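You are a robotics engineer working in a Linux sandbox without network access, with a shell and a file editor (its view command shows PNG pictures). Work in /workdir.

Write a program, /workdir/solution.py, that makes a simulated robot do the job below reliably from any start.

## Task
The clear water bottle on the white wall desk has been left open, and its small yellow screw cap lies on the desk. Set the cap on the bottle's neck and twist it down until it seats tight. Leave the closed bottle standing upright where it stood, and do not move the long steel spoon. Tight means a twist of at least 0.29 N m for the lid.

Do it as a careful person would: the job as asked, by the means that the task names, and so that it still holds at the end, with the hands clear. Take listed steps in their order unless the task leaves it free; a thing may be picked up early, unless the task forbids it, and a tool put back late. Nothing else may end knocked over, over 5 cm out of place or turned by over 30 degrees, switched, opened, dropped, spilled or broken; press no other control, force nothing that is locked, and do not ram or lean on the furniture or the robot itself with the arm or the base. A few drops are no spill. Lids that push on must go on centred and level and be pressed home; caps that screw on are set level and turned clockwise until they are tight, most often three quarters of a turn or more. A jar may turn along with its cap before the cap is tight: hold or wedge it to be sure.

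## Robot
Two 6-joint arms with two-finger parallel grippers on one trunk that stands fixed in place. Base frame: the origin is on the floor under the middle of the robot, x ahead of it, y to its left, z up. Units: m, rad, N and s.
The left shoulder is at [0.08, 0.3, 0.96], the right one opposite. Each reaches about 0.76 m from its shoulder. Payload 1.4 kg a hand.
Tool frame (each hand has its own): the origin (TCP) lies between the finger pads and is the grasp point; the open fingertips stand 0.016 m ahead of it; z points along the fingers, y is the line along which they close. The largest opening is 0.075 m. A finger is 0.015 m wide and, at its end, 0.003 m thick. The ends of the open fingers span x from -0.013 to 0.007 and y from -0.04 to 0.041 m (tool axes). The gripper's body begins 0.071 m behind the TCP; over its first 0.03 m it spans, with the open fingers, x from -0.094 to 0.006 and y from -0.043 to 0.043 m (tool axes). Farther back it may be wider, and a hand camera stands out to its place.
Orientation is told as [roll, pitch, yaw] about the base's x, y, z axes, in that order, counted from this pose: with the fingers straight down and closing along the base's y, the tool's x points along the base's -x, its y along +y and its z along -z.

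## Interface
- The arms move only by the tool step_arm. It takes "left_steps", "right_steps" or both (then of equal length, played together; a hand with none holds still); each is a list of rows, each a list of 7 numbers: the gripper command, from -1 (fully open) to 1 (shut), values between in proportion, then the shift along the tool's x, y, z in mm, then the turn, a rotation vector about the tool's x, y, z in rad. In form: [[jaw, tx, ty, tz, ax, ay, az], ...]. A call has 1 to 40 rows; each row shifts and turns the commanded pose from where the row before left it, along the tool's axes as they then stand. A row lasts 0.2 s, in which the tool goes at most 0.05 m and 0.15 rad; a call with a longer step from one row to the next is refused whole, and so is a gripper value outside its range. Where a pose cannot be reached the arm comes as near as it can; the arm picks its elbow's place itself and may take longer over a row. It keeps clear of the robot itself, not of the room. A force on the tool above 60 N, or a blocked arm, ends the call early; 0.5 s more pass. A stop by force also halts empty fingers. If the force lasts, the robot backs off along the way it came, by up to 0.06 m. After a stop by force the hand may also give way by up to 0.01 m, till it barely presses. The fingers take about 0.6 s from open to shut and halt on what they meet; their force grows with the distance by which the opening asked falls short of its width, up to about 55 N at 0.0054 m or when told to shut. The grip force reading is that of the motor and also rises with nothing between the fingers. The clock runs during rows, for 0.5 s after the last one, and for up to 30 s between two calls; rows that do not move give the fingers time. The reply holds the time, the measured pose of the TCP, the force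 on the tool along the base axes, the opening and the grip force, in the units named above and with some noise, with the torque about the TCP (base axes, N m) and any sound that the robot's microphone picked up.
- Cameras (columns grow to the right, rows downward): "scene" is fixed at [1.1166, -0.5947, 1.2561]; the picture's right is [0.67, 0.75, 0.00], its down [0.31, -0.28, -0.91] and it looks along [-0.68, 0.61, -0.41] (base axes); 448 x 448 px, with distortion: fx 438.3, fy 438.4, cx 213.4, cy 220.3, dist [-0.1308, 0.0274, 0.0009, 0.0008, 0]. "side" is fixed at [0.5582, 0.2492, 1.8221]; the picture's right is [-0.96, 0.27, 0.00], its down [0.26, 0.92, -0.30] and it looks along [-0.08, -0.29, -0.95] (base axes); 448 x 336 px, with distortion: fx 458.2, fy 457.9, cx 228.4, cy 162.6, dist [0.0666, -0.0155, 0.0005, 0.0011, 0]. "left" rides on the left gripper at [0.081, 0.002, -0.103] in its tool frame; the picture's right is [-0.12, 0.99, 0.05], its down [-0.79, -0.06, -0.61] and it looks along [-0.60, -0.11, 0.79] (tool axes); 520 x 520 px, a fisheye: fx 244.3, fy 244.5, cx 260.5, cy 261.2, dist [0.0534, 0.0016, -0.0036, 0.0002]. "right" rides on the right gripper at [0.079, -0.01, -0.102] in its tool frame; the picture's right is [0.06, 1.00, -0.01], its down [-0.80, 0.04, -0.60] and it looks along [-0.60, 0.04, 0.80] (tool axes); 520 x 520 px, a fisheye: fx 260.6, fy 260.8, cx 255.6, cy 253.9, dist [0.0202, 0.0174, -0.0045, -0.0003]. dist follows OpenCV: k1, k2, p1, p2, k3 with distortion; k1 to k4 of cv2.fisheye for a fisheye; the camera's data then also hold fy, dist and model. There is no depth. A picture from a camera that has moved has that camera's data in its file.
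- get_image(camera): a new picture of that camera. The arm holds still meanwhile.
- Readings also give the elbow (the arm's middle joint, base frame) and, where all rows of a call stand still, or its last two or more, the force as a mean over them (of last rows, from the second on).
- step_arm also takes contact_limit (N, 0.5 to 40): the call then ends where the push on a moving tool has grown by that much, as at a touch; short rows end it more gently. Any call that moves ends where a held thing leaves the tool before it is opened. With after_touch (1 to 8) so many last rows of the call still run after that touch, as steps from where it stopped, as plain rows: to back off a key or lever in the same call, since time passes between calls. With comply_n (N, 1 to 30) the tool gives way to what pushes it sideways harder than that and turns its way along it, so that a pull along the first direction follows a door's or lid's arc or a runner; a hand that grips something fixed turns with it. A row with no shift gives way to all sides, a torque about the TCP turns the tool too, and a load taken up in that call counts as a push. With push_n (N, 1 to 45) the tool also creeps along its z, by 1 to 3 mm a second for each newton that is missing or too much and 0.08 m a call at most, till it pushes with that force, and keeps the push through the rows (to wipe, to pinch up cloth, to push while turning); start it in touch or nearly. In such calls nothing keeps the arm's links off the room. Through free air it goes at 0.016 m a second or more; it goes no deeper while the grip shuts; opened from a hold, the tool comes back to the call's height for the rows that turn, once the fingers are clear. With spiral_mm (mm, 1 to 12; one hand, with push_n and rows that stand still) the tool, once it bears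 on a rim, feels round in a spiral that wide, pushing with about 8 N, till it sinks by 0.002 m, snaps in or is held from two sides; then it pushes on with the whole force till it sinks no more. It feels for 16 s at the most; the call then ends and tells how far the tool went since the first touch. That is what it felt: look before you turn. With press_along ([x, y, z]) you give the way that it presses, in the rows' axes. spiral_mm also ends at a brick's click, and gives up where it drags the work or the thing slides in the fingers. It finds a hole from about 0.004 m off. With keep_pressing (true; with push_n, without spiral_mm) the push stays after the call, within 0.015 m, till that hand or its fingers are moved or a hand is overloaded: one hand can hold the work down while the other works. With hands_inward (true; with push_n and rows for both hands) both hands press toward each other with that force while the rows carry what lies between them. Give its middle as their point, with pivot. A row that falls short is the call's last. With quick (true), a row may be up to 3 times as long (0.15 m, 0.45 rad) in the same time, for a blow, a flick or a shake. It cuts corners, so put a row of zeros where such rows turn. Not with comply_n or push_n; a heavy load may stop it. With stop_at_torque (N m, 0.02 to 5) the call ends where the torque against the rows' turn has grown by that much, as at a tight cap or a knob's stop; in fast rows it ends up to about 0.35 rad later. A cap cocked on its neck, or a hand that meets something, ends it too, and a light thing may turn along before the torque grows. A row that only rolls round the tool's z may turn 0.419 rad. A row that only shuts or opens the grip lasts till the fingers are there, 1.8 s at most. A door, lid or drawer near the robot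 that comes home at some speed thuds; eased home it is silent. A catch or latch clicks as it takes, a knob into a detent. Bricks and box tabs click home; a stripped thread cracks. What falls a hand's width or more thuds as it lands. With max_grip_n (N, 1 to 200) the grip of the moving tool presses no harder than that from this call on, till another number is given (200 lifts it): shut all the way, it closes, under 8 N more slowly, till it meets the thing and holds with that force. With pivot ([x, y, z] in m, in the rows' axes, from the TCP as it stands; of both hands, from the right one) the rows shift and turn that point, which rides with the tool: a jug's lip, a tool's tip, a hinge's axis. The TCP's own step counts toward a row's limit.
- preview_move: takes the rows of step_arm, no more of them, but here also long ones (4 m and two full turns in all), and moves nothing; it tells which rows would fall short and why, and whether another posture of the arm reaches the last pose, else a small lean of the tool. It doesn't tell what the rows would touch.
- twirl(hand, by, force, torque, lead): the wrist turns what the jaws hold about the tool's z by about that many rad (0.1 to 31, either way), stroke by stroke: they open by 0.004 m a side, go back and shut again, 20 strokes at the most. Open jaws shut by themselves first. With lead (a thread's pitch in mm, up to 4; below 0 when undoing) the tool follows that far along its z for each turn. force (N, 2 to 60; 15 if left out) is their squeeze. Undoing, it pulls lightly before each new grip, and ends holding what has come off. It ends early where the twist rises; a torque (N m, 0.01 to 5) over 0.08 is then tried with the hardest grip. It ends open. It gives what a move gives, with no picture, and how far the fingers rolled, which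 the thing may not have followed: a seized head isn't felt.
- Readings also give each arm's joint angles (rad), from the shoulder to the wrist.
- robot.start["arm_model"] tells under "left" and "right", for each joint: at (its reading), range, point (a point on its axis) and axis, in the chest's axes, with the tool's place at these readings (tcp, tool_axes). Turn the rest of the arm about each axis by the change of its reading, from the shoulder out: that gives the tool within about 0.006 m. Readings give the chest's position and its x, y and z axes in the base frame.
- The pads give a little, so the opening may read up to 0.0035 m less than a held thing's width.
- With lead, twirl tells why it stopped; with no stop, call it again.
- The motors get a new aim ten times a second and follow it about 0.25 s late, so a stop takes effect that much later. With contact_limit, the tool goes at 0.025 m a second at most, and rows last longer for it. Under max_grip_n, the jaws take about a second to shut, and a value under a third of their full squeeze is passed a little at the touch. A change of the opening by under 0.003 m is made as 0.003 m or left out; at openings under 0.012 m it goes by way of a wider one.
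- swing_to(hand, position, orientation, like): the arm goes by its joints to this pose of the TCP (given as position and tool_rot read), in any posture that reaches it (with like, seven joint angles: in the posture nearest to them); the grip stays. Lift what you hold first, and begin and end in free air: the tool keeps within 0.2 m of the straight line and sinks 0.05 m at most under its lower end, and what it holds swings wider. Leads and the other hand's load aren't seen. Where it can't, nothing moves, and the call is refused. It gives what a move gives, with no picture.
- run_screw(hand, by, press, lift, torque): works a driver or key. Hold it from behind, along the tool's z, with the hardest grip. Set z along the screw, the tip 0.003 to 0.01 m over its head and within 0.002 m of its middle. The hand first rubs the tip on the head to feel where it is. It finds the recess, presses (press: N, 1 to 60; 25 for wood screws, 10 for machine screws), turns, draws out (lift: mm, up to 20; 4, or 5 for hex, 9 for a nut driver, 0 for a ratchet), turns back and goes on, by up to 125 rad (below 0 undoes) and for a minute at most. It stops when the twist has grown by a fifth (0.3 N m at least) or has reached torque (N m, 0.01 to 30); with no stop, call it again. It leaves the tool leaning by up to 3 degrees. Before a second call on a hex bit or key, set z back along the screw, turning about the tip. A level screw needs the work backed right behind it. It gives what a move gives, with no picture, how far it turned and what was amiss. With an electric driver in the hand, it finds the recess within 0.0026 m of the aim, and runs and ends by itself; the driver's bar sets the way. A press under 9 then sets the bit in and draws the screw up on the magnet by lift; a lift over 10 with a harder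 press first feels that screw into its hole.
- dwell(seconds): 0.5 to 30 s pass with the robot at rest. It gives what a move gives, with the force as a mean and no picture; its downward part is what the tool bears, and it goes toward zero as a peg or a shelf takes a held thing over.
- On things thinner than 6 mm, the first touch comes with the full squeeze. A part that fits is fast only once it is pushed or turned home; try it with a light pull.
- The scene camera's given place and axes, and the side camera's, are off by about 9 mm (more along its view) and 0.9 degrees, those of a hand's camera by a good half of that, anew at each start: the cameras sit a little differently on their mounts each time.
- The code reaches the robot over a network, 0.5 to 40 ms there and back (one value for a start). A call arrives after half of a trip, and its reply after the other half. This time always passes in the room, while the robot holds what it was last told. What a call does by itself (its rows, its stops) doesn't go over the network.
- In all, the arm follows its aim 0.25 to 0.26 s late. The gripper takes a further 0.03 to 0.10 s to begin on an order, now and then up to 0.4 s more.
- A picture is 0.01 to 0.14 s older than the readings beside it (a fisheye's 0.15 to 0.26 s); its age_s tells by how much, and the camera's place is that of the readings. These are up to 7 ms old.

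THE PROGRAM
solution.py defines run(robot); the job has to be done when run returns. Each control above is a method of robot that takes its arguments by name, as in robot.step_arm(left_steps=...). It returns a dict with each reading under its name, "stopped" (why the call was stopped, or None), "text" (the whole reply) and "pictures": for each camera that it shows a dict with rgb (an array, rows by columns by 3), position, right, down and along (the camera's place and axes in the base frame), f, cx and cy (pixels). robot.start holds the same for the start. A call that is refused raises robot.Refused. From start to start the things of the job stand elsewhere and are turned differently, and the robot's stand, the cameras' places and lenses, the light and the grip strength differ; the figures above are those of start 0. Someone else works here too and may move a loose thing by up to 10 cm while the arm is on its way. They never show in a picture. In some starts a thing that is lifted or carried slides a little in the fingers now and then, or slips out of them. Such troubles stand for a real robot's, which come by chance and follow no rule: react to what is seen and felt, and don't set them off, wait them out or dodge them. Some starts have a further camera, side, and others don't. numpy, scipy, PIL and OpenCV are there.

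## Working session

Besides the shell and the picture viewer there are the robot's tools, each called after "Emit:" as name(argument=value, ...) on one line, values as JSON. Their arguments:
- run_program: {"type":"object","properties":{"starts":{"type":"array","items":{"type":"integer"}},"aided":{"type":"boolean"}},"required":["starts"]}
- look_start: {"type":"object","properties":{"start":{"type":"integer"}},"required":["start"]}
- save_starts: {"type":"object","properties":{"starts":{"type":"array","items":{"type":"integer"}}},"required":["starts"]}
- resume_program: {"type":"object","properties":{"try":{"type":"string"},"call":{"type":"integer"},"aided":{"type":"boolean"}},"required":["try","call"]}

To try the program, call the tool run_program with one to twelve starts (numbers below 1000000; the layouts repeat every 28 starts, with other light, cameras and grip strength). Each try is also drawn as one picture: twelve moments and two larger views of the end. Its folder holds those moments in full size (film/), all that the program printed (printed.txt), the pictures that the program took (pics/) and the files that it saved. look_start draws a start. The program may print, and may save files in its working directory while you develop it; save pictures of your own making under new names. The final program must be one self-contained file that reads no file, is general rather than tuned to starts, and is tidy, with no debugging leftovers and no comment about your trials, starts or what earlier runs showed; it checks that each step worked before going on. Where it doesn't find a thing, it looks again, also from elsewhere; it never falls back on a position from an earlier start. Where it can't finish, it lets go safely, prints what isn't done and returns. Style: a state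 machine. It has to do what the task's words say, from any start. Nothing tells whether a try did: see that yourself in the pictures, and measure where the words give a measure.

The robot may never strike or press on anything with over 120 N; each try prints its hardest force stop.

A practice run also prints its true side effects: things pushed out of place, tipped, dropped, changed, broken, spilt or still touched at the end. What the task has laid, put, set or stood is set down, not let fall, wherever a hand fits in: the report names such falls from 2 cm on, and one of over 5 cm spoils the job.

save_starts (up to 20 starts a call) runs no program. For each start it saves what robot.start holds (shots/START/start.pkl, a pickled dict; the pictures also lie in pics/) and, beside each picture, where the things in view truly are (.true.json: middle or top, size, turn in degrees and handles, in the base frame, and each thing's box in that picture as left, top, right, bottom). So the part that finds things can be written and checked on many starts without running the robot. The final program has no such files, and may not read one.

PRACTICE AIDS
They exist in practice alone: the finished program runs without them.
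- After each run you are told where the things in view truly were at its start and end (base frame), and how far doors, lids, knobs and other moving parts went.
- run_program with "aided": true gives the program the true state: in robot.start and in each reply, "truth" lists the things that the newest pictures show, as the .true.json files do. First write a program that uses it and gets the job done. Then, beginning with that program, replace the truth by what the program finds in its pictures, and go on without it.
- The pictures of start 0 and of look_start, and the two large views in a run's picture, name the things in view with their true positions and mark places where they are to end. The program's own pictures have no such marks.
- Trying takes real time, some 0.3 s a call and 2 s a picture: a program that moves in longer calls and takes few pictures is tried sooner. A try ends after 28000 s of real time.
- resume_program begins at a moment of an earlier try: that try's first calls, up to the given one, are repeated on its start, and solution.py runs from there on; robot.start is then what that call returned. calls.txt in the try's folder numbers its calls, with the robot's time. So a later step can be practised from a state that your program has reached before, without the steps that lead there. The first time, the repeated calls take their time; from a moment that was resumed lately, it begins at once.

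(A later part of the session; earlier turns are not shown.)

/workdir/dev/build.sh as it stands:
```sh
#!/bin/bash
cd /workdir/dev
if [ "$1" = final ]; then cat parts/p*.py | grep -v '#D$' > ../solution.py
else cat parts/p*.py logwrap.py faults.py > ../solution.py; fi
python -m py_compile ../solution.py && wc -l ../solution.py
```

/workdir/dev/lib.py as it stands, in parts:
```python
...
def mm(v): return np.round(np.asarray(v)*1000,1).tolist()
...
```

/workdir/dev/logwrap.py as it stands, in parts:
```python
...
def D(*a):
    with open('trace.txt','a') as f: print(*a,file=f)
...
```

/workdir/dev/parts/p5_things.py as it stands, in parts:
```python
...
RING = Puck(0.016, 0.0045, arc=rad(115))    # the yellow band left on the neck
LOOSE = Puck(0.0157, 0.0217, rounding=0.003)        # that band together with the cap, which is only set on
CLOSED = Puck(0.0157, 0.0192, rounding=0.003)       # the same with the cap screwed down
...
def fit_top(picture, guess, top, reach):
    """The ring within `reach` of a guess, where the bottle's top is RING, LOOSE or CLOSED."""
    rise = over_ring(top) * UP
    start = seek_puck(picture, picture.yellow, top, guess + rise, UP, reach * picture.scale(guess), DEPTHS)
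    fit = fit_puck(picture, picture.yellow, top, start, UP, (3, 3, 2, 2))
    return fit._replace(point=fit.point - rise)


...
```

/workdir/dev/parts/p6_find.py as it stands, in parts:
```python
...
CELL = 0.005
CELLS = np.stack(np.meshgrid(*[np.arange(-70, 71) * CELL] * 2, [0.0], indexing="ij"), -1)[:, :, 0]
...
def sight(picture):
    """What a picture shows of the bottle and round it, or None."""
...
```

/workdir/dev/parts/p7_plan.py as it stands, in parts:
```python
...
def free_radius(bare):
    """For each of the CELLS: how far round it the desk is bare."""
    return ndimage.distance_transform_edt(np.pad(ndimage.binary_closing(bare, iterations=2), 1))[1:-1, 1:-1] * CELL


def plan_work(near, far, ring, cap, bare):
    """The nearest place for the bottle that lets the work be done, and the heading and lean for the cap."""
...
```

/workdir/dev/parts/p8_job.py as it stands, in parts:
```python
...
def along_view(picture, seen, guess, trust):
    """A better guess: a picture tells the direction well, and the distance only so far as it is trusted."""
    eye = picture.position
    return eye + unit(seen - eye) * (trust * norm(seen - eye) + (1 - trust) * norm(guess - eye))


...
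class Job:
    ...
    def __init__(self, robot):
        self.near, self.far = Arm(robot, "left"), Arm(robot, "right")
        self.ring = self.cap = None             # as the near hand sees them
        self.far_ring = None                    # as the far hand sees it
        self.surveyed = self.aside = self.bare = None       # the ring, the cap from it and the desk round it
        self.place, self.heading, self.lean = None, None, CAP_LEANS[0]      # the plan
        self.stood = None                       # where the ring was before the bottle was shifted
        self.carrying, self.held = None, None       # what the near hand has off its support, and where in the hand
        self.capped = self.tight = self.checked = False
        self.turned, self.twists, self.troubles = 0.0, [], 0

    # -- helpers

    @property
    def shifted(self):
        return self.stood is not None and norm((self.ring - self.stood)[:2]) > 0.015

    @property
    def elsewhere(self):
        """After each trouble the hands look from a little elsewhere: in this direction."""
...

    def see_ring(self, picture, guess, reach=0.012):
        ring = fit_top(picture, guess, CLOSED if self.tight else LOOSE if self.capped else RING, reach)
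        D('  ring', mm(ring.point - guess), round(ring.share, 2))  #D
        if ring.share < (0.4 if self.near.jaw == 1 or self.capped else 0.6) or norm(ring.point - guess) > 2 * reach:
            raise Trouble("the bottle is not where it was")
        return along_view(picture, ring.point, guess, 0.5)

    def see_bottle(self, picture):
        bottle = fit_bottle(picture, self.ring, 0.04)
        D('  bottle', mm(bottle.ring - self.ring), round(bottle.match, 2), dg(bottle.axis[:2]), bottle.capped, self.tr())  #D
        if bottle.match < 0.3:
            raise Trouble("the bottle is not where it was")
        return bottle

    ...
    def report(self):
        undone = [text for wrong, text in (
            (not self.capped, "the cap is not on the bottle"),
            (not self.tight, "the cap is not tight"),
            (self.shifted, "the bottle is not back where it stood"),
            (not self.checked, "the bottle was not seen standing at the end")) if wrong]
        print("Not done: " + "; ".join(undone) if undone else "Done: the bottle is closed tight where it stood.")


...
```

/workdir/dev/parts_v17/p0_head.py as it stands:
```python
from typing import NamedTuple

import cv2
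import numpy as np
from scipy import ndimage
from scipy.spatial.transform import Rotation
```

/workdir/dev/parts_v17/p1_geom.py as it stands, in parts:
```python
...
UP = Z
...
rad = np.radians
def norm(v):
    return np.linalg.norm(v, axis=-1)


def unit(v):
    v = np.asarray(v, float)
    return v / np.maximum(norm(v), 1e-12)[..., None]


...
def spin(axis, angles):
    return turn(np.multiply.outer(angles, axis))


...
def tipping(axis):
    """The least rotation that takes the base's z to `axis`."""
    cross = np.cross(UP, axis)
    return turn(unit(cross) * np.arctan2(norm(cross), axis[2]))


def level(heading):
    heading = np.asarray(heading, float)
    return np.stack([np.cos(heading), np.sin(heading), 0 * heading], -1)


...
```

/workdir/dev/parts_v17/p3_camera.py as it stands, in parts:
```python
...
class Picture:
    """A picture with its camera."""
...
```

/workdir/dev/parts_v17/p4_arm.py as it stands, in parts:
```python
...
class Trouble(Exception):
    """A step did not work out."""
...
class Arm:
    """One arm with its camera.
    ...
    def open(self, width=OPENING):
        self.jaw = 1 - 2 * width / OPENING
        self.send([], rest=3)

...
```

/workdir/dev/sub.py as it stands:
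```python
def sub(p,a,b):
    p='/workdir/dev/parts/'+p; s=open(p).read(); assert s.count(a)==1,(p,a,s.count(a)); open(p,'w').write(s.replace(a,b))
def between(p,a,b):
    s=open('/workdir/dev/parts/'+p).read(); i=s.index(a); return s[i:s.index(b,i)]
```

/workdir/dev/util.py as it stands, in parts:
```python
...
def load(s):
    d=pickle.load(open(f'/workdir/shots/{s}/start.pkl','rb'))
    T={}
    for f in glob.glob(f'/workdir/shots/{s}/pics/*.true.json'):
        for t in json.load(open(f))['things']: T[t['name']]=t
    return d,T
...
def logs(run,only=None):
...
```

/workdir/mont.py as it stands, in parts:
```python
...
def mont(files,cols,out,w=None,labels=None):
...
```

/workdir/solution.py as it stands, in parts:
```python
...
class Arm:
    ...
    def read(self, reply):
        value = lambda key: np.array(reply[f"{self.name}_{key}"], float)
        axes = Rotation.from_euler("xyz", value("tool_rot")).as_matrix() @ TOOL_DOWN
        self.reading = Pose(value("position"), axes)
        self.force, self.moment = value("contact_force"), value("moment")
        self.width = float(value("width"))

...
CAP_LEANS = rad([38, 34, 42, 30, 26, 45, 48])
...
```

View /workdir/m1.png

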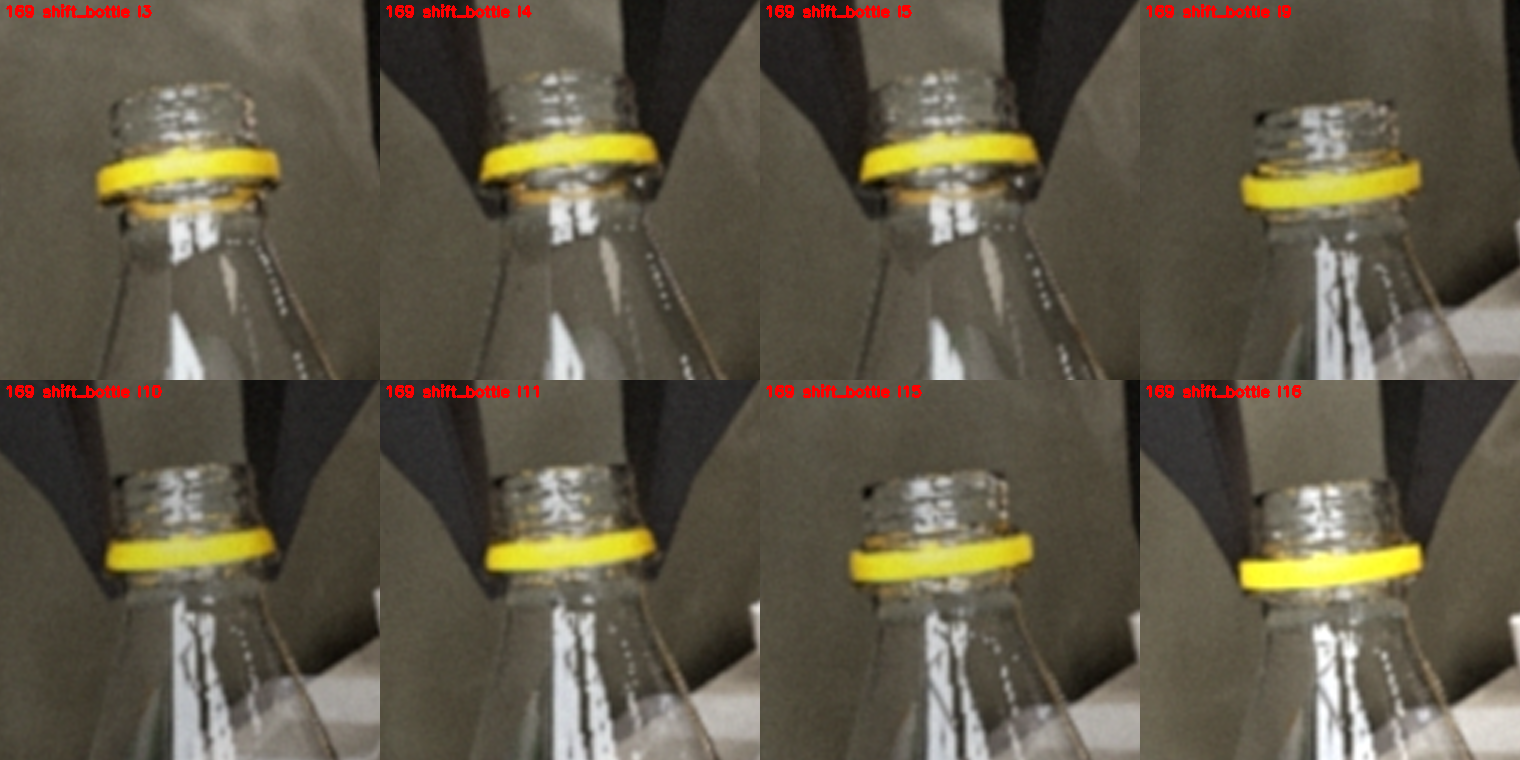

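```bash
cd /workdir/dev && cat > t49.py <<'E'
from lib import *
for run,s in ((22,169),(17,82),(17,71),(20,161)):
    st,L=logs(run,s)[s]
    for i,(tag,name,kw,rep) in enumerate(L):
        if rep.get('stopped') and 'left the tool' in rep['stopped']:
            print('==',run,s,i,tag)
            for j in range(i-7,i+1):
                tag,name,kw,rep=L[j]
                if name=='step_arm':
                    rows=np.array(kw['left_steps']); print('  ',j,len(rows),rows[0,0],rows[:,1:4].sum(0).round(1),'t',rep['time_s'],'w',rep['left_width'],'g',rep['left_grip_force'],'F',rep['left_contact_force'],mm(rep['left_position']))
            print('   ',[l for l in rep['text'].splitlines() if 'sound' in l or 'hear' in l])
E
python t49.py; for d in ../runs/01[4-8]* ../runs/02*; do [ -f $d/trace.txt ] && awk -v n=$(basename $d) '/^carry/{c=$0} /^  down/{print n, "ok  ", c} /left the tool/{print n,"SLIP",c}' $d/trace.txt; done | sed 's/\.0,/,/g' | awk '{print $2, $NF}' | sort -k2,2n | uniq -c
```

```text
== 22 169 30 shift_bottle
   24 8 1.0 [-40.9  -1.9  -7. ] t 64.0 w 0.026 g 36.0 F [-7.6, 1.4, -4.8] [711.8, 108.4, 947.8]
   25 6 1.0 [-17.5   1.  -11.1] t 65.8 w 0.026 g 35.4 F [0.4, -0.5, -5.1] [708.4, 110.6, 952.0]
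   26 8 1.0 [-6.5 -0.3 -1.1] t 67.9 w 0.026 g 35.8 F [-2.0, 1.4, -7.6] [708.4, 110.6, 952.3]
   27 8 1.0 [-6.2 -0.3 -1. ] t 70.0 w 0.026 g 35.6 F [2.7, -0.7, -7.1] [709.9, 110.4, 955.4]
   28 8 1.0 [-3.9 -0.2 -0.6] t 72.2 w 0.0258 g 35.8 F [-1.5, -0.3, -6.2] [711.0, 109.9, 958.9]
   30 24 1.0 [  64.5   35.3 -138.1] t 75.4 w 0.0 g 41.4 F [-0.5, -1.1, -0.9] [665.0, 139.0, 1008.4]
    []
== 22 169 64 shift_bottle
   57 2 1.0 [0. 0. 0.] t 138.6 w 0.0262 g 32.7 F [2.7, -1.4, -0.1] [667.1, 130.9, 944.9]
   59 8 1.0 [-32.1  -1.6 -10.1] t 140.8 w 0.0262 g 32.5 F [1.5, 0.0, -2.2] [667.4, 131.6, 946.5]
   60 6 1.0 [ -8.   -1.4 -16. ] t 142.5 w 0.0262 g 32.2 F [0.9, -0.4, -5.7] [662.2, 133.0, 947.3]
   61 8 1.0 [-10.   -0.5  -3. ] t 144.7 w 0.0262 g 32.8 F [-2.1, 1.5, -6.6] [661.1, 132.7, 953.3]
   62 8 1.0 [-5.6 -0.3 -1.7] t 146.8 w 0.0262 g 32.2 F [4.6, -1.9, -4.1] [663.6, 131.9, 959.6]
   64 18 1.0 [ 58.   23.9 -83.5] t 149.0 w 0.0 g 41.8 F [-3.7, 0.1, -1.6] [657.0, 139.0, 1003.4]
    []
== 17 82 24 shift_bottle
   18 7 -1.0 [ 0.7  0.4 14.8] t 52.5 w 0.075 g 0.1 F [-5.5, 1.1, -0.9] [612.0, 217.7, 956.3]
   20 4 -1.0 [-1.8  0.2 -4.4] t 54.0 w 0.075 g 0.1 F [-1.3, 0.8, -0.7] [612.8, 217.6, 956.9]
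   21 2 1.0 [0. 0. 0.] t 56.3 w 0.0255 g 40.8 F [6.8, -0.4, 4.1] [612.2, 217.6, 958.8]
   23 8 1.0 [-21.1  -0.6 -11.3] t 58.5 w 0.0255 g 40.7 F [-8.7, 1.4, -5.5] [611.8, 217.6, 959.5]
   24 6 1.0 [ -7.4  -1.2 -11. ] t 60.9 w 0.0 g 7.7 F [0.6, 0.7, 1.2] [620.4, 215.7, 993.5]
    []
== 17 82 54 shift_bottle
   48 7 -1.0 [ 0.6  1.4 15.5] t 116.2 w 0.0748 g 0.0 F [-6.8, -0.4, -1.3] [602.5, 219.5, 954.7]
   50 4 -1.0 [ 1.2 -1.1 -5.1] t 117.6 w 0.0748 g 0.0 F [4.5, -0.8, 1.2] [602.1, 219.0, 954.2]
   51 2 1.0 [0. 0. 0.] t 119.9 w 0.0258 g 40.1 F [-2.8, -0.2, 0.4] [602.1, 219.1, 954.1]
   53 8 1.0 [-21.   -0.7 -10.8] t 122.2 w 0.0258 g 40.6 F [3.8, -0.2, -0.2] [602.2, 219.1, 955.3]
   54 6 1.0 [-11.6   2.2 -23.7] t 124.1 w 0.0 g 32.2 F [-1.4, -0.2, -0.2] [605.1, 219.1, 991.9]
    []
== 17 71 24 shift_bottle
   18 6 -1.0 [-7.2  0.5 13.1] t 49.6 w 0.075 g 0.0 F [-5.4, 2.0, -0.4] [488.0, 116.9, 946.9]
   20 4 -1.0 [ 1.9 -1.8 -4.3] t 51.0 w 0.075 g 0.1 F [2.2, 0.3, 1.2] [487.8, 116.1, 947.2]
   21 2 1.0 [0. 0. 0.] t 53.7 w 0.0261 g 35.2 F [0.6, -0.4, -0.4] [487.9, 116.3, 947.2]
   23 8 1.0 [-19.1  -0.1  -7.6] t 55.9 w 0.0261 g 35.0 F [-0.1, 1.1, -2.0] [488.4, 116.2, 947.9]
   24 6 1.0 [-12.4   2.5 -19.6] t 58.5 w 0.0 g 46.0 F [-0.6, 1.0, 0.7] [495.4, 114.1, 979.6]
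    []
== 20 161 218 shift_bottle
   212 7 -1.0 [-0.7 -0.1 15.4] t 497.9 w 0.075 g 0.2 F [-1.9, 0.9, 0.4] [399.0, 33.4, 952.5]
   214 4 -1.0 [-2.4 -2.  -4.1] t 499.2 w 0.075 g 0.1 F [-0.9, -0.4, -1.0] [398.6, 32.9, 952.8]
   215 2 1.0 [0. 0. 0.] t 501.8 w 0.0262 g 38.1 F [-1.4, 0.9, 0.1] [398.7, 33.0, 952.9]
   217 8 1.0 [-17.8  -0.   -6.8] t 504.0 w 0.0262 g 38.3 F [0.0, -0.9, -2.9] [398.9, 32.8, 953.4]
   218 6 1.0 [-13.4   4.2 -19.4] t 506.6 w 0.0 g 0.2 F [1.0, -1.0, -0.4] [407.3, 30.3, 988.5]
    []
      4 SLIP 32.0
     40 ok 32.0
      2 SLIP 34.0
      4 ok 34.0
      5 ok 36.0
      1 ok 38.0
      1 ok 40.0
      1 ok 42.0
      3 ok 44.0
      1 SLIP 48.0
      2 ok 48.0
      2 ok 50.0
      1 ok 52.0
      1 SLIP 54.0
      1 ok 58.0
      2 SLIP 60.0
      1 ok 60.0
      1 ok 62.0
      1 SLIP 64.0
      1 ok 64.0
```

```bash
cd /workdir/dev && python - <<'E'
from sub import *
p='p8_job.py'
sub(p,between(p,'    def see_ring','    def see_bottle'),'''    def see_ring(self, picture, guess, reach=0.012):
        """Shut fingers hide the ring's sides, and with them how far it is."""
        ring = fit_top(picture, guess, CLOSED if self.tight else LOOSE if self.capped else RING, reach)
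        D('  ring', mm(ring.point - guess), round(ring.share, 2))  #D
        gripped = self.near.jaw == 1
        if ring.share < (0.4 if gripped or self.capped else 0.55) or norm(ring.point - guess) > 2 * reach:
            raise Trouble("the bottle is not where it was")
        return along_view(picture, ring.point, guess, 0.0 if gripped else 0.5)

''')
E
cat > t50.py <<'E'
from lib import *
from multiprocessing import Pool
cv2.setNumThreads(1)
def one(f):
    items=[x for x in pickle.load(open(f,'rb')) if x[2]=='survey'][:4]
    S=[sight(Picture(x[5])) for x in items]; S=[s for s in S if s is not None]
    return items[0][1]%28,np.any([s.bare for s in S],axis=0)
fs={int(f.split('_')[1][:-4])%28:f for f in sorted(glob.glob('set/*.pkl'))}
with Pool(2) as p: R=dict(p.map(one,fs.values(),1))
pickle.dump(R,open('bare.pkl','wb')); print(sorted(R))
mont([cv2.cvtColor(cv2.resize((R[k][::-1,::-1]*255).astype(np.uint8),None,fx=1.5,fy=1.5),cv2.COLOR_GRAY2BGR) for k in sorted(R)],7,'/workdir/m1.png',labels=[str(k) for k in sorted(R)])
E
OMP_NUM_THREADS=1 python t50.py
```

```text
[0, 2, 3, 4, 5, 9, 10, 11, 12, 14, 15, 16, 17, 18, 19, 20, 21, 22, 24, 25, 26, 27]
```

View /workdir/m1.png

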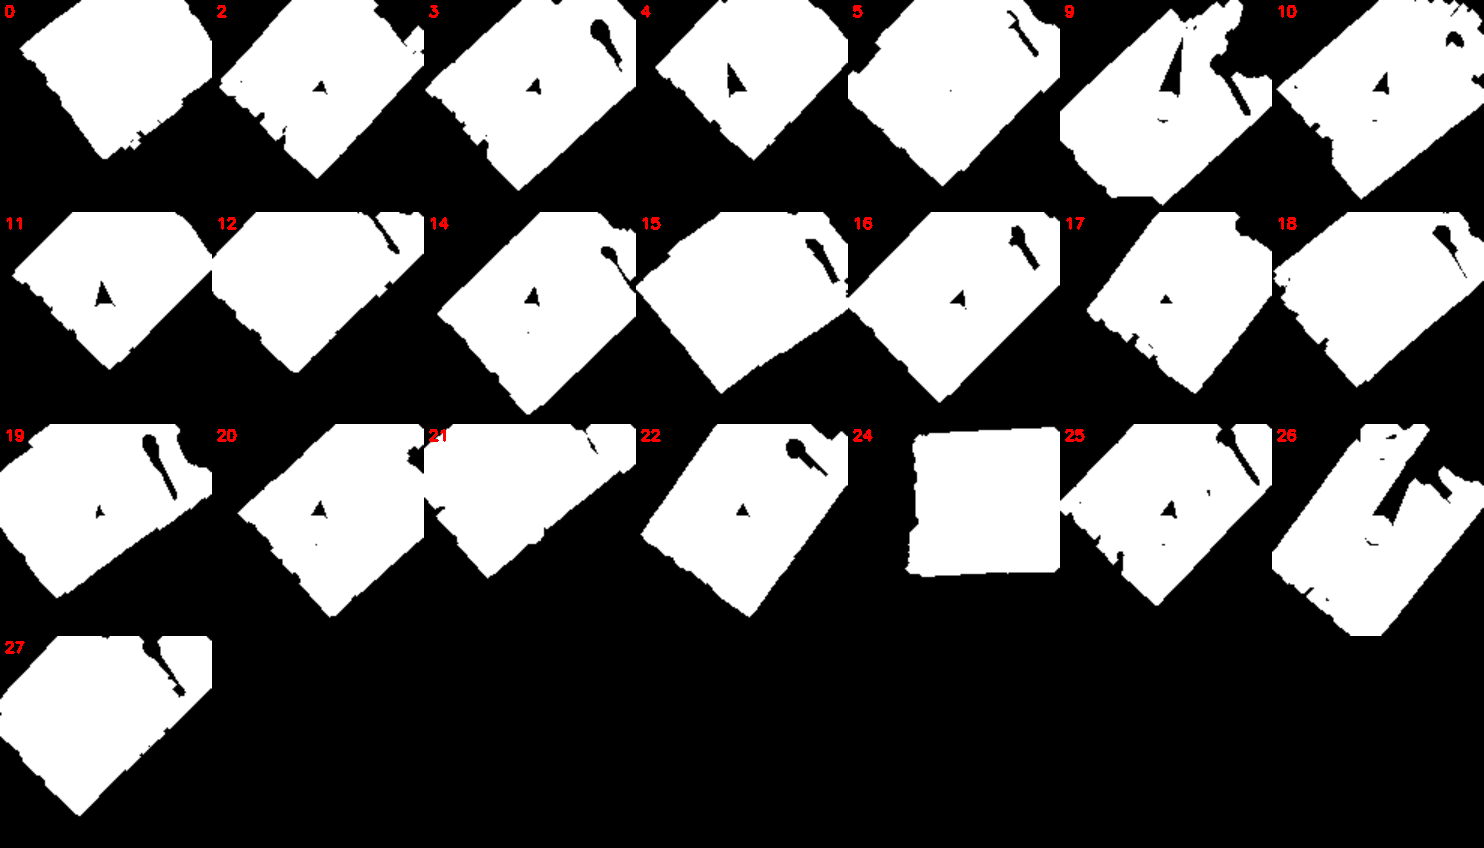

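```bash
cd /workdir/dev && export OMP_NUM_THREADS=1 OPENBLAS_NUM_THREADS=1; python mkset.py; python t50.py; grep -h -B2 '^ plan' ../runs/01[4-8]*/trace.txt ../runs/02*/trace.txt | python -c "
import sys,re,numpy as np
E=[];b=None
for l in sys.stdin:
    if l.startswith('  bottle') and 'T: b' in l: b=np.array(eval(re.search(r'T: b(\[.*?\])',l)[1]))
    if l.startswith(' plan') and b is not None: E.append(np.array(eval(re.search(r'\[.*?\]',l)[0]))-b-[0,0,92]); b=None
print(len(E),np.mean(E,0),np.std(E,0),np.min(E,0),np.max(E,0))"
for d in ../runs/01[4-8]* ../runs/02*; do grep -m1 '^  bottle' $d/trace.txt 2>/dev/null; done | python -c "
import sys,re,numpy as np
E=[eval(re.findall(r'\[.*?\]',l)[1]) for l in sys.stdin]; print(len(E),np.mean(E,0),np.std(E,0),np.min(E,0),np.max(E,0))"
```

```text
[0, 1, 2, 3, 4, 5, 6, 9, 10, 11, 12, 14, 15, 16, 17, 18, 19, 20, 21, 22, 24, 25, 26, 27]
120 [ 2.65416667 -1.49416667  3.4925    ] [3.13828233 3.51075243 5.53537356] [ -5.1  -7.2 -10.8] [ 9.9 11.8 19.5]
62 [-0.93709677 -0.01774194] [2.17524443 2.18414553] [-4.5 -4.9] [4.  4.4]
```

```bash
cd /workdir/dev && cat > t51.py <<'E'
from lib import *
import sys
from multiprocessing import Pool
class FakeRobot:
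    def __init__(s,start): s.start=start
BARE=pickle.load(open('bare.pkl','rb')); mode=sys.argv[1]; n=int(sys.argv[2])
def one(s):
    d,T=load(s); r=FakeRobot(d); rng=np.random.default_rng(s)
    L,R=Arm(r,'left'),Arm(r,'right')
    B0=np.array(T['water bottle']['centre'])+UP*0.092
    C0=np.array(T['lid']['centre']) if 'lid' in T else np.array([0.635,0.145,B0[2]-0.192])
    bare0=BARE.get(s,np.ones(CELLS.shape[:2],bool)); free=free_radius(ndimage.binary_fill_holes(bare0)); out=''
    while len(out)<n:
        B,C=B0.copy(),C0.copy(); m=rng.uniform(0.04,0.1)*level(rng.uniform(0,6.28))
        if mode=='cap': C+=m
        if mode=='bottle': B+=m
        if norm((B-C)[:2])<0.06 or min(ndimage.map_coordinates(free,(np.array([B,C])-B0-CELLS[0,0])[:,:2].T/CELL,order=0))<0.045: continue
        N,F=(L,R) if B[1]>0 else (R,L); res='X'
        for k,(N,F) in enumerate(((N,F),(F,N))):
            e=rng.normal(size=3)*[0.004,0.004,0.007]+[0.003,-0.0015*N.side,0.0035]
            N.skew=tipping(unit([*(rad(2.2)*rng.normal(size=2)+[rad(-1),0]),1])).T; F.skew=np.eye(3); ring=B+e
            try:
                for it in range(4):
                    bare=ndimage.shift(bare0,(B0+e-ring)[:2]/CELL,order=0)|(norm(CELLS)<0.05)
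                    W,h,l=plan_work(N,F,ring,C+e+rng.normal(size=3)*[0.003,0.003,0.001],bare)
                    if norm(W-ring)==0: res=str(it) if k==0 else 's'; break
                    ring=W+rng.normal(size=3)*[0.004,0.004,0.002]
            except Trouble: pass
            if res!='X': break
        out+=res
    return out
with Pool(2) as p: R=p.map(one,range(28),1)
print(*[f'{s}:{r}' for s,r in enumerate(R)]); a=''.join(R); print({c:a.count(c) for c in set(a)})
E
export OMP_NUM_THREADS=1 OPENBLAS_NUM_THREADS=1; time python t51.py none 20
```

```text
0:00000000000000000000 1:11111111111111111111 2:00000000000000000000 3:00000000000000000000 4:11111111111111111111 5:11111111111111111111 6:11111111111111111111 7:11111111111111111111 8:11111111111111111111 9:11111111111111111111 10:11111111111111111111 11:00000000000000000000 12:11111111111111111111 13:11111111110111111111 14:11111111111111111111 15:11111111111111111111 16:11111111111111111111 17:00000001000000000100 18:11111111111111111111 19:11111111111111111111 20:11111111111111111111 21:00000000000000000000 22:01001000000001010000 23:11111111111111111111 24:00000000000000000000 25:11111111111111111111 26:11111111111111111111 27:11111111111111111111
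{'0': 155, '1': 405}
real	1m12.588s
user	2m19.049s
sys	0m2.881s
```

```bash
cd /workdir/dev && export OMP_NUM_THREADS=1 OPENBLAS_NUM_THREADS=1; time python t51.py cap 8; time python t51.py bottle 8
```

```text
0:0X01000s 1:X1Xs1111 2:10001000 3:10000001 4:1X111111 5:01000010 6:0111X101 7:XX11XX11 8:11111111 9:11111111 10:X11X1111 11:00000000 12:1X11101X 13:11111111 14:111X1111 15:00010011 16:11101100 17:00000000 18:00001X01 19:11111111 20:1X111111 21:10110110 22:11011000 23:1111111X 24:00000000 25:X11XXXX1 26:11111111 27:11011111
{'X': 22, 's': 2, '1': 129, '0': 71}
0:01110101 1:1111111X 2:11111111 3:11101111 4:10110000 5:11001101 6:111s1ssX 7:11111111 8:11111111 9:1X111010 10:11111111 11:00110110 12:11011111 13:11110101 14:11111100 15:01100000 16:01110110 17:11011110 18:11111000 19:11011111 20:11010010 21:10101110 22:11111110 23:1X11111X 24:00000000 25:11111111 26:11111111 27:01111010
{'0': 57, 'X': 5, 's': 3, '1': 159}
real	0m43.458s
user	1m10.627s
sys	0m2.589s

real	0m53.433s
user	1m37.800s
sys	0m3.311s
```

```bash
cd /workdir/dev && cat > t52.py <<'E'
from lib import *
from multiprocessing import Pool
class FakeRobot:
    def __init__(s,start): s.start=start
BARE=pickle.load(open('bare.pkl','rb'))
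LAY=[]
for s in range(28):
    d,T=load(s); B0=np.array(T['water bottle']['centre'])+UP*0.092
    S=np.array(T['long spoon']['centre']); Rz=spin(Z,rad(T['long spoon']['yaw']+10))
    C0=np.array(T['lid']['centre']) if 'lid' in T else S+Rz@[0,0.2,0.004]
    LAY.append((C0,Rz,(B0-C0)@Rz,B0))
print([mm(l[2][:2]) for l in LAY])
def one(s):
    d,T=load(s); r=FakeRobot(d); L,R=Arm(r,'left'),Arm(r,'right'); C,Rz,_,B0=LAY[s]; out=''
    for j in range(28):
        B=C+Rz@LAY[j][2]
        q=(B+CELLS-C)@Rz; bare=(q[...,0]>-0.135)&(q[...,0]<0.32)&(q[...,1]<0.34)&(q[...,1]>-0.17)
        N,F=(L,R) if B[1]>0 else (R,L); res='X'
        for k,(N,F) in enumerate(((N,F),(F,N))):
            try:
                W,h,l=plan_work(N,F,B,C,bare); res='s' if k else str(int(min(9,np.ceil(norm(W-B)/0.05)))); break
            except Trouble: pass
        out+=res
    return out
with Pool(2) as p: R=p.map(one,range(28),1)
for s,r in enumerate(R): print('%2d'%s,r)
a=''.join(R); print({c:a.count(c) for c in sorted(set(a))})
E
export OMP_NUM_THREADS=1 OPENBLAS_NUM_THREADS=1; time python t52.py | sed 's/\.[0-9]\([],]\)/\1/g'
```

```text
[[-1, 228], [112, 21], [30, 159], [49, 123], [18, 232], [22, 118], [-86, 40], [-13, 76], [63, 95], [101, -0], [74, 106], [-2, 223], [-62, 154], [85, -5], [101, 125], [22, 132], [32, 113], [101, 190], [-6, 139], [-48, 68], [113, 180], [-97, 129], [60, 118], [92, -5], [8, 215], [15, 135], [92, 11], [-26, 102]]
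 0 041202s324202422212323240143
 1 030101s324201421111322140132
 2 0402013224201421221320240142
 3 0300013203001311111320030132
 4 0412123225301431221330240142
 5 0300013204201421111220040132
 6 0300013203001311111320030132
 7 0301014224101421121322140132
 8 0402013224201421221320240142
 9 0200013202001201101300020122
10 0401014224201421221322240142
11 0401013224201421121320240142
12 0401013224201421121322240142
13 0101013212000201101300020112
14 0300013213101311111320030132
15 0201012212001301101300020122
16 0300013213001311111310030132
17 0101013212000201101310020122
18 0200013203001311111310030122
19 0300012213001301101300030132
20 0300013213001311111310030132
21 0201012212001201101300020122
22 0300013223101421111320040132
23 0401024224202421221322240142
24 0200002113000310000100030020
25 0402024324202431221322240142
26 0301013213000311111210030132
27 0101013212000201101300020122
{'0': 238, '1': 203, '2': 178, '3': 103, '4': 59, '5': 1, 's': 2}
real	2m3.899s
user	3m57.060s
sys	0m4.573s
```

```bash
cd /workdir/dev && python - <<'E'
import re
from sub import *
s=open('faults.py').read(); open('faults.py','w').write(re.sub(r"FAULTS = \{.*\}","FAULTS = {}",s))
sub('p0_head.py','from typing import NamedTuple','''"""Screws the yellow cap onto the water bottle.

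The hands' cameras find bottle and cap. If the bottle stands where the hands
cannot both work on it, it is first shifted a little. The near hand picks the
cap up and sets it on the neck, while the far one watches from the side. Then
the far hand holds the bottle and the near one turns the cap, stroke by stroke,
until the twist rises. A shifted bottle is put back where it stood.

The state machine is the class Job at the end. Units: m, rad, N.
"""
from typing import NamedTuple''')
p='p8_job.py'
sub(p,between(p,'        self.ring = self.cap = None','    # -- helpers'),'''        self.ring = self.cap = None     # where the near hand sees the neck's ring and the cap
        self.far_ring = None            # where the far hand sees the ring
        self.surveyed = None            # where the ring was at the last survey,
        self.aside = self.bare = None   # the cap from there, and the bare desk round it
        self.place = None               # where the bottle is to stand for the work
        self.heading, self.lean = None, CAP_LEANS[0]    # of the hand that takes the cap
        self.stood = None               # where the ring was before the bottle was touched
        self.carrying = None            # "bottle" or "cap", while the near hand has it off its support
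        self.held = None                # where that ring or cap is in the hand
        self.capped = self.tight = self.checked = False
        self.turned, self.twists = 0.0, []      # how far the cap was turned, and the twists felt on the way
        self.troubles = 0

''')
sub(p,'''        print("Not done: " + "; ".join(undone) if undone else "Done: the bottle is closed tight where it stood.")
''','''        if undone:
            print("Not done:", "; ".join(undone))
        else:
            print(f"Done: the cap was turned by {np.degrees(self.turned):.0f} degrees, up to a twist of "
                  f"{self.twists[-1]:.2f} N m, and the bottle stands where it stood.")
''')
E
./build.sh final; cd ..; awk 'length>120{print FILENAME": "FNR": "length}' solution.py; python - <<'E'
import ast,re,collections
src=open('/workdir/solution.py').read(); t=ast.parse(src)
defs=set(); use=collections.Counter()
for n in ast.walk(t):
    if isinstance(n,(ast.FunctionDef,ast.ClassDef)): defs.add(n.name)
    if isinstance(n,ast.Name): (defs.add(n.id) if isinstance(n.ctx,ast.Store) else use.update([n.id]))
    if isinstance(n,ast.Attribute): (defs.add(n.attr) if isinstance(n.ctx,ast.Store) else use.update([n.attr]))
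    if isinstance(n,ast.arg): defs.add(n.arg)
print('unused',[d for d in defs if not use[d]])
import builtins
names={n.id for n in ast.walk(t) if isinstance(n,ast.Name)}
print('undefined',[n for n in names if n not in defs and not hasattr(builtins,n)])
E
sed -n '/^# -* the job/,$p' solution.py | sed -n 1,110p
```

```text
1428 ../solution.py
unused ['_', 'run', 'ELBOW', '__init__']
undefined ['cv2', 'Rotation', 'ndimage', 'NamedTuple', 'refusal', 'np']
# ------------------------------------------------------------------ the job

# where the left hand looks over the desk from (the right one: mirrored): position, heading and lean
LOOKOUTS = [([0.37, 0.27, 1.08], rad(-20), rad(38)), ([0.36, 0.11, 1.08], rad(0), rad(28)),
            ([0.38, 0.38, 1.07], rad(-38), rad(30))]
NARROW = 0.048              # the opening round the cap
FIRM, TIGHT = 0.35, 0.55    # N m over the twist that the running thread and the joints' friction show
PATIENCE = 6                # troubles after which it only clears up


def along_view(picture, seen, guess, trust):
    """A better guess: a picture tells the direction well, and the distance only so far as it is trusted."""
    eye = picture.position
    return eye + unit(seen - eye) * (trust * norm(seen - eye) + (1 - trust) * norm(guess - eye))


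def heading_of(pose):
    return np.arctan2(pose.axes[1, 2], pose.axes[0, 2])


class Job:
    """The state machine: each state does a step, checks it and gives the next state.

    The near hand handles the cap. The far one watches it being set on and holds the bottle.
    """

    def __init__(self, robot):
        self.near, self.far = Arm(robot, "left"), Arm(robot, "right")
        self.ring = self.cap = None     # where the near hand sees the neck's ring and the cap
        self.far_ring = None            # where the far hand sees the ring
        self.surveyed = None            # where the ring was at the last survey,
        self.aside = self.bare = None   # the cap from there, and the bare desk round it
        self.place = None               # where the bottle is to stand for the work
        self.heading, self.lean = None, CAP_LEANS[0]    # of the hand that takes the cap
        self.stood = None               # where the ring was before the bottle was touched
        self.carrying = None            # "bottle" or "cap", while the near hand has it off its support
        self.held = None                # where that ring or cap is in the hand
        self.capped = self.tight = self.checked = False
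        self.turned, self.twists = 0.0, []      # how far the cap was turned, and the twists felt on the way
        self.troubles = 0

    # -- helpers

    @property
    def shifted(self):
        return self.stood is not None and norm((self.ring - self.stood)[:2]) > 0.015

    @property
    def elsewhere(self):
        """After each trouble the hands look from a little elsewhere: in this direction."""
        return min(self.troubles, 1) * level(2.4 * self.troubles)

    def room(self, arm):
        other = self.far if arm is self.near else self.near
        balls = other.balls(other.posture)
        if self.ring is None:
            return Room(balls, BALL_RADII, 0.0)
        bottle = room_round(self.ring)
        return Room(np.vstack([balls, bottle.middles]), np.hstack([BALL_RADII, bottle.radii]), bottle.floor + 0.02)

    def swing(self, arm, pose):
        arm.swing(pose, self.room(arm))

    def go_to_lookout(self, arm, number=0):
        position, heading, lean = LOOKOUTS[number]
        position = (position + 0.025 * self.elsewhere) * [1, arm.side, 1]
        self.swing(arm, Pose(position, arm.skew @ attitude(heading * arm.side, lean)))

    def look_out(self, arm, number, sightings):
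        """Adds what a lookout shows to the sightings, nearest first. Until the work begins it shares out the hands."""
        self.go_to_lookout(arm, number)
        sighting = sight(arm.look())
        if sighting is not None:
            sightings.append(sighting)
            sightings.sort(key=lambda sighting: sighting.distance)
            ring = sightings[0].bottle.ring
            if self.stood is None and not self.carrying and ring[1] * self.near.side < 0:
                self.near, self.far = self.far, self.near

    def close_in(self, arm, locate, point, local, axes, gaps, tolerance):
        """Brings the hand's point `local` to a thing, along the fingers and looking again at each gap."""
        for gap in gaps:
            arm.move(pose_holding(point, local + gap * Z, axes), step=0.012 if gap else 0.006, free=gap > 0)
            point = locate(arm.look(), point)
        for _ in range(5):
            miss = point - arm.pose.place(local)
            if np.all(np.abs(miss @ axes) < tolerance):
                arm.relax()
                return point
            arm.nudge(local, miss, [HEADING, SHOULDER, PITCH], weights=(0.6, 0.6, 0.6), tries=6)
            point = locate(arm.look(), point)
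        raise Trouble(f"the {arm.name} hand does not get to its grip")

    def see_cap(self, picture, guess, reach=0.012):
        """The cap on the desk or on the neck."""
        cap = fit_cap(picture, guess, np.array([0.3, 1]) * reach * picture.scale(guess), distance_known=self.capped)
        if cap.share < (0.5 if self.capped else 0.7) or norm(cap.point - guess) > 2 * reach:
            raise Trouble("the cap is not where it was")
        return along_view(picture, cap.point, guess, 0.35 if self.capped else 1.0)

    def see_held(self, picture):
        """Checks that the cap is in the fingers, and follows it where it slides."""
        guess = self.near.pose.place(self.held)
        cap = fit_cap(picture, guess, (6, 16))
        if cap.share < 0.5 or not self.near.holds(2 * CAP.radius):
            raise Trouble("the cap is not in the fingers as it was")
        self.held = self.near.pose.local(along_view(picture, cap.point, guess, 0.2))
        return cap

    def see_ring(self, picture, guess, reach=0.012):
```

```bash
cd /workdir/dev && python - <<'E'
from sub import *
sub('p8_job.py','degrees, up to a twist of "','degrees, until the twist read "')
import numpy as np
rng=np.random.default_rng(5)
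L=list(rng.permutation(28))+list(rng.permutation(28))+list(rng.permutation(28))
S=[int(28*rng.integers(40,35000)+l) for l in L]
for i in range(0,84,12): print(S[i:i+12],[s%28 for s in S[i:i+12]])
E
./build.sh final; cp -r parts parts_v18; cp ../solution.py final_v18.py
```

```text
[545531, 661520, 236196, 309598, 726889, 194354, 661259, 925739, 670864, 633667, 455165, 948557] [7, 20, 16, 2, 9, 6, 11, 3, 12, 27, 25, 1]
[218339, 349459, 628533, 642058, 105950, 159968, 678744, 824055, 623094, 914913, 369678, 323876] [23, 19, 17, 18, 26, 4, 24, 15, 10, 13, 22, 0]
[782773, 41349, 191058, 189932, 383336, 154706, 782181, 829780, 373565, 29834, 699325, 106594] [5, 21, 14, 8, 16, 6, 1, 0, 17, 14, 25, 26]
[600707, 168569, 922239, 664350, 971864, 605048, 709494, 369170, 792897, 111669, 150756, 353760] [23, 9, 3, 22, 12, 24, 2, 18, 21, 5, 4, 8]
[698963, 476343, 830835, 922727, 393858, 416128, 542679, 632953, 470462, 590507, 939398, 719621] [27, 7, 19, 15, 10, 20, 11, 13, 6, 15, 26, 21]
[311703, 417453, 394702, 148335, 2040, 776361, 412437, 345447, 619220, 553244, 916332, 603552] [7, 1, 14, 19, 24, 5, 25, 11, 0, 20, 4, 12]
[905291, 567605, 321565, 317006, 969088, 574778, 184837, 814327, 806987, 12588, 155038, 678842] [23, 17, 13, 18, 8, 22, 9, 3, 27, 16, 2, 10]
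1428 ../solution.py
```

Emit:
run_program(starts=[545531,661520,236196,309598,726889,194354,661259,925739,670864,633667,455165,948557], aided=false)

```text
start 545531: the program ran to its end; ended at 349 s after 260 calls; force stops 0; side effects: none; picture: runs/023_start545531/film.png
truly, at the start (base frame, m): water bottle middle [0.579, 0.096, 0.844], turned -77.0 degrees; long spoon middle [0.766, -0.108, 0.74], turned 30.0 degrees; lid middle [0.638, 0.046, 0.744], turned -50.0 degrees
truly, at the end (base frame, m): water bottle middle [0.579, 0.096, 0.844], turned -79.0 degrees; long spoon middle [0.766, -0.108, 0.74], turned 30.0 degrees; lid middle [0.579, 0.096, 0.948], turned -4.0 degrees
truly, parts that move: cardboard box left flap turns from -90 (shut) to 60 (open) degrees: 20.4 at the start, 20.4 to 20.4 on the way, 20.4 at the end; hamper lid turns from 0 (shut) to 60 (open) degrees: -0 at the start, -0 to -0 on the way, -0 at the end
Done: the cap was turned by 275 degrees, until the twist read 0.72 N m, and the bottle stands where it stood.

start 661520: the program ran to its end; ended at 359 s after 279 calls; force stops 0; side effects: none; picture: runs/023_start661520/film.png
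truly, at the start (base frame, m): water bottle middle [0.568, 0.261, 0.853], turned 100.0 degrees; long spoon middle [0.736, -0.099, 0.748], turned 32.0 degrees; lid middle [0.604, 0.051, 0.753], turned -48.0 degrees
truly, at the end (base frame, m): water bottle middle [0.568, 0.258, 0.853], turned 98.0 degrees; long spoon middle [0.736, -0.099, 0.748], turned 32.0 degrees; lid middle [0.568, 0.258, 0.956], turned 24.0 degrees
truly, parts that move: cardboard box left flap turns from -90 (shut) to 60 (open) degrees: 28.7 at the start, 28.7 to 28.7 on the way, 28.7 at the end; hamper lid turns from 0 (shut) to 60 (open) degrees: -0 at the start, -0 to -0 on the way, -0 at the end
Done: the cap was turned by 274 degrees, until the twist read 0.72 N m, and the bottle stands where it stood.

start 236196: the program ran to its end; ended at 462 s after 320 calls; force stops 0; side effects: none; picture: runs/023_start236196/film.png
truly, at the start (base frame, m): water bottle middle [0.546, 0.188, 0.855], turned 7.0 degrees; long spoon middle [0.74, -0.06, 0.751], turned 34.0 degrees; lid middle [0.601, 0.084, 0.755], turned -46.0 degrees
truly, at the end (base frame, m): water bottle middle [0.547, 0.187, 0.855], turned 4.0 degrees; long spoon middle [0.74, -0.06, 0.751], turned 34.0 degrees; lid middle [0.547, 0.187, 0.959], turned 26.0 degrees
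truly, parts that move: cardboard box left flap turns from -90 (shut) to 60 (open) degrees: 50.9 at the start, 50.9 to 50.9 on the way, 50.9 at the end; hamper lid turns from 0 (shut) to 60 (open) degrees: -0 at the start, -0 to -0 on the way, -0 at the end
Trouble: the left arm was stopped: stopped in row 6 (left hand): the held thing left the tool; the commanded pose is now the measured one
Trouble: the left arm was stopped: stopped in row 6 (left hand): the held thing left the tool; the commanded pose is now the measured one
Done: the cap was turned by 268 degrees, until the twist read 0.78 N m, and the bottle stands where it stood.

start 309598: the program ran to its end; ended at 280 s after 220 calls; force stops 0; side effects: none; picture: runs/023_start309598/film.png
truly, at the start (base frame, m): water bottle middle [0.525, 0.261, 0.841], turned -39.0 degrees; long spoon middle [0.771, -0.002, 0.737], turned 38.0 degrees; lid middle [0.623, 0.132, 0.741], turned -42.0 degrees
truly, at the end (base frame, m): water bottle middle [0.526, 0.26, 0.841], turned -40.0 degrees; long spoon middle [0.771, -0.002, 0.737], turned 38.0 degrees; lid middle [0.526, 0.26, 0.945], turned 26.0 degrees
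truly, parts that move: cardboard box left flap turns from -90 (shut) to 60 (open) degrees: 35.6 at the start, 35.6 to 35.6 on the way, 35.6 at the end; hamper lid turns from 0 (shut) to 60 (open) degrees: -0 at the start, -0 to -0 on the way, -0 at the end
Done: the cap was turned by 273 degrees, until the twist read 0.65 N m, and the bottle stands where it stood.

start 726889: the program ran to its end; ended at 468 s after 369 calls; force stops 0; side effects: none; picture: runs/023_start726889/film.png
truly, at the start (base frame, m): water bottle middle [0.65, 0.102, 0.842], turned 87.0 degrees; long spoon middle [0.699, -0.117, 0.737], turned 30.0 degrees; lid middle [0.572, 0.037, 0.742], turned -50.0 degrees; earthenware pot middle [0.816, -0.197, 0.773], turned 1.0 degrees
truly, at the end (base frame, m): water bottle middle [0.657, 0.104, 0.842], turned 86.0 degrees; long spoon middle [0.699, -0.117, 0.737], turned 30.0 degrees; lid middle [0.657, 0.104, 0.945], turned -28.0 degrees
truly, parts that move: cardboard box left flap turns from -90 (shut) to 60 (open) degrees: 50.8 at the start, 50.8 to 50.8 on the way, 50.8 at the end; hamper lid turns from 0 (shut) to 60 (open) degrees: -0 at the start, -0 to -0 on the way, -0 at the end
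Done: the cap was turned by 275 degrees, until the twist read 0.75 N m, and the bottle stands where it stood.

start 194354: the program ran to its end; ended at 441 s after 315 calls; force stops 0; side effects: none; picture: runs/023_start194354/film.png
truly, at the start (base frame, m): water bottle middle [0.519, 0.048, 0.842], turned -4.0 degrees; long spoon middle [0.747, -0.066, 0.738], turned 34.0 degrees; lid middle [0.609, 0.079, 0.742], turned -46.0 degrees
truly, at the end (base frame, m): water bottle middle [0.517, 0.055, 0.842], turned -6.0 degrees; long spoon middle [0.747, -0.066, 0.738], turned 34.0 degrees; lid middle [0.517, 0.055, 0.946], turned -9.0 degrees
truly, parts that move: cardboard box left flap turns from -90 (shut) to 60 (open) degrees: 20.9 at the start, 20.9 to 20.9 on the way, 20.9 at the end; hamper lid turns from 0 (shut) to 60 (open) degrees: -0 at the start, -0 to -0 on the way, -0 at the end
Trouble: the left arm was stopped: stopped in row 5 (left hand): the held thing left the tool; the commanded pose is now the measured one
Done: the cap was turned by 274 degrees, until the twist read 0.68 N m, and the bottle stands where it stood.

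start 661259: the program ran to its end; ended at 266 s after 213 calls; force stops 0; side effects: none; picture: runs/023_start661259/film.png
truly, at the start (base frame, m): water bottle middle [0.462, 0.267, 0.838], turned 13.0 degrees; long spoon middle [0.763, -0.031, 0.734], turned 35.0 degrees; lid middle [0.622, 0.111, 0.738], turned -45.0 degrees
truly, at the end (base frame, m): water bottle middle [0.463, 0.265, 0.838], turned 13.0 degrees; long spoon middle [0.763, -0.031, 0.734], turned 35.0 degrees; lid middle [0.463, 0.265, 0.942], turned 29.0 degrees
truly, parts that move: cardboard box left flap turns from -90 (shut) to 60 (open) degrees: 13.1 at the start, 13.1 to 13.1 on the way, 13.1 at the end; hamper lid turns from 0 (shut) to 60 (open) degrees: -0 at the start, -0 to -0 on the way, -0 at the end
Done: the cap was turned by 274 degrees, until the twist read 0.72 N m, and the bottle stands where it stood.

start 925739: the program ran to its end; ended at 286 s after 221 calls; force stops 0; side effects: none; picture: runs/023_start925739/film.png
truly, at the start (base frame, m): water bottle middle [0.553, 0.21, 0.84], turned -153.0 degrees; long spoon middle [0.742, -0.057, 0.735], turned 34.0 degrees; lid middle [0.603, 0.087, 0.74], turned -46.0 degrees
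truly, at the end (base frame, m): water bottle middle [0.554, 0.209, 0.84], turned -153.0 degrees; long spoon middle [0.742, -0.057, 0.735], turned 34.0 degrees; lid middle [0.554, 0.209, 0.943], turned -23.0 degrees
truly, parts that move: cardboard box left flap turns from -90 (shut) to 60 (open) degrees: 33.6 at the start, 33.6 to 33.6 on the way, 33.6 at the end; hamper lid turns from 0 (shut) to 60 (open) degrees: -0 at the start, -0 to -0 on the way, -0 at the end
Done: the cap was turned by 272 degrees, until the twist read 0.72 N m, and the bottle stands where it stood.

start 670864: the program ran to its end; ended at 354 s after 278 calls; force stops 0; side effects: none; picture: runs/023_start670864/film.png
truly, at the start (base frame, m): water bottle middle [0.49, 0.156, 0.839], turned 65.0 degrees; long spoon middle [0.783, -0.051, 0.735], turned 35.0 degrees; lid middle [0.643, 0.091, 0.739], turned -45.0 degrees
truly, at the end (base frame, m): water bottle middle [0.492, 0.155, 0.839], turned 62.0 degrees; long spoon middle [0.783, -0.051, 0.735], turned 35.0 degrees; lid middle [0.492, 0.155, 0.943], turned -11.0 degrees
truly, parts that move: cardboard box left flap turns from -90 (shut) to 60 (open) degrees: 39.9 at the start, 39.9 to 39.9 on the way, 39.9 at the end; hamper lid turns from 0 (shut) to 60 (open) degrees: -0 at the start, -0 to -0 on the way, -0 at the end
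Done: the cap was turned by 275 degrees, until the twist read 0.77 N m, and the bottle stands where it stood.

start 633667: the program ran to its end; ended at 333 s after 257 calls; force stops 0; side effects: none; picture: runs/023_start633667/film.png
truly, at the start (base frame, m): water bottle middle [0.456, 0.11, 0.853], turned -51.0 degrees; long spoon middle [0.69, -0.082, 0.749], turned 36.0 degrees; lid middle [0.548, 0.058, 0.753], turned -44.0 degrees
truly, at the end (base frame, m): water bottle middle [0.454, 0.116, 0.853], turned -51.0 degrees; long spoon middle [0.69, -0.082, 0.749], turned 36.0 degrees; lid middle [0.454, 0.116, 0.957], turned 1.0 degrees
truly, parts that move: cardboard box left flap turns from -90 (shut) to 60 (open) degrees: 51.6 at the start, 51.6 to 51.6 on the way, 51.6 at the end; hamper lid turns from 0 (shut) to 60 (open) degrees: -0 at the start, -0 to -0 on the way, -0 at the end
Done: the cap was turned by 272 degrees, until the twist read 0.70 N m, and the bottle stands where it stood.

start 455165: the program ran to its end; ended at 336 s after 260 calls; force stops 0; side effects: none; picture: runs/023_start455165/film.png
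truly, at the start (base frame, m): water bottle middle [0.571, 0.208, 0.854], turned 101.0 degrees; long spoon middle [0.795, -0.043, 0.75], turned 35.0 degrees; lid middle [0.656, 0.101, 0.754], turned -45.0 degrees
truly, at the end (base frame, m): water bottle middle [0.567, 0.211, 0.854], turned 95.0 degrees; long spoon middle [0.795, -0.043, 0.75], turned 35.0 degrees; lid middle [0.567, 0.211, 0.958], turned 20.0 degrees
truly, parts that move: cardboard box left flap turns from -90 (shut) to 60 (open) degrees: 36.8 at the start, 36.8 to 36.8 on the way, 36.8 at the end; hamper lid turns from 0 (shut) to 60 (open) degrees: -0 at the start, -0 to -0 on the way, -0 at the end
Done: the cap was turned by 276 degrees, until the twist read 0.86 N m, and the bottle stands where it stood.

start 948557: the program ran to its end; ended at 397 s after 281 calls; force stops 0; side effects: none; picture: runs/023_start948557/film.png
truly, at the start (base frame, m): water bottle middle [0.715, 0.107, 0.839], turned 70.0 degrees; long spoon middle [0.762, -0.136, 0.734], turned 28.0 degrees; lid middle [0.64, 0.021, 0.739], turned -52.0 degrees
truly, at the end (base frame, m): water bottle middle [0.725, 0.106, 0.839], turned 68.0 degrees; long spoon middle [0.762, -0.136, 0.734], turned 28.0 degrees; lid middle [0.725, 0.106, 0.942], turned -7.0 degrees
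truly, parts that move: cardboard box left flap turns from -90 (shut) to 60 (open) degrees: 11.4 at the start, 11.4 to 11.4 on the way, 11.4 at the end; hamper lid turns from 0 (shut) to 60 (open) degrees: -0 at the start, -0 to -0 on the way, -0 at the end
Done: the cap was turned by 271 degrees, until the twist read 0.74 N m, and the bottle stands where it stood.
```

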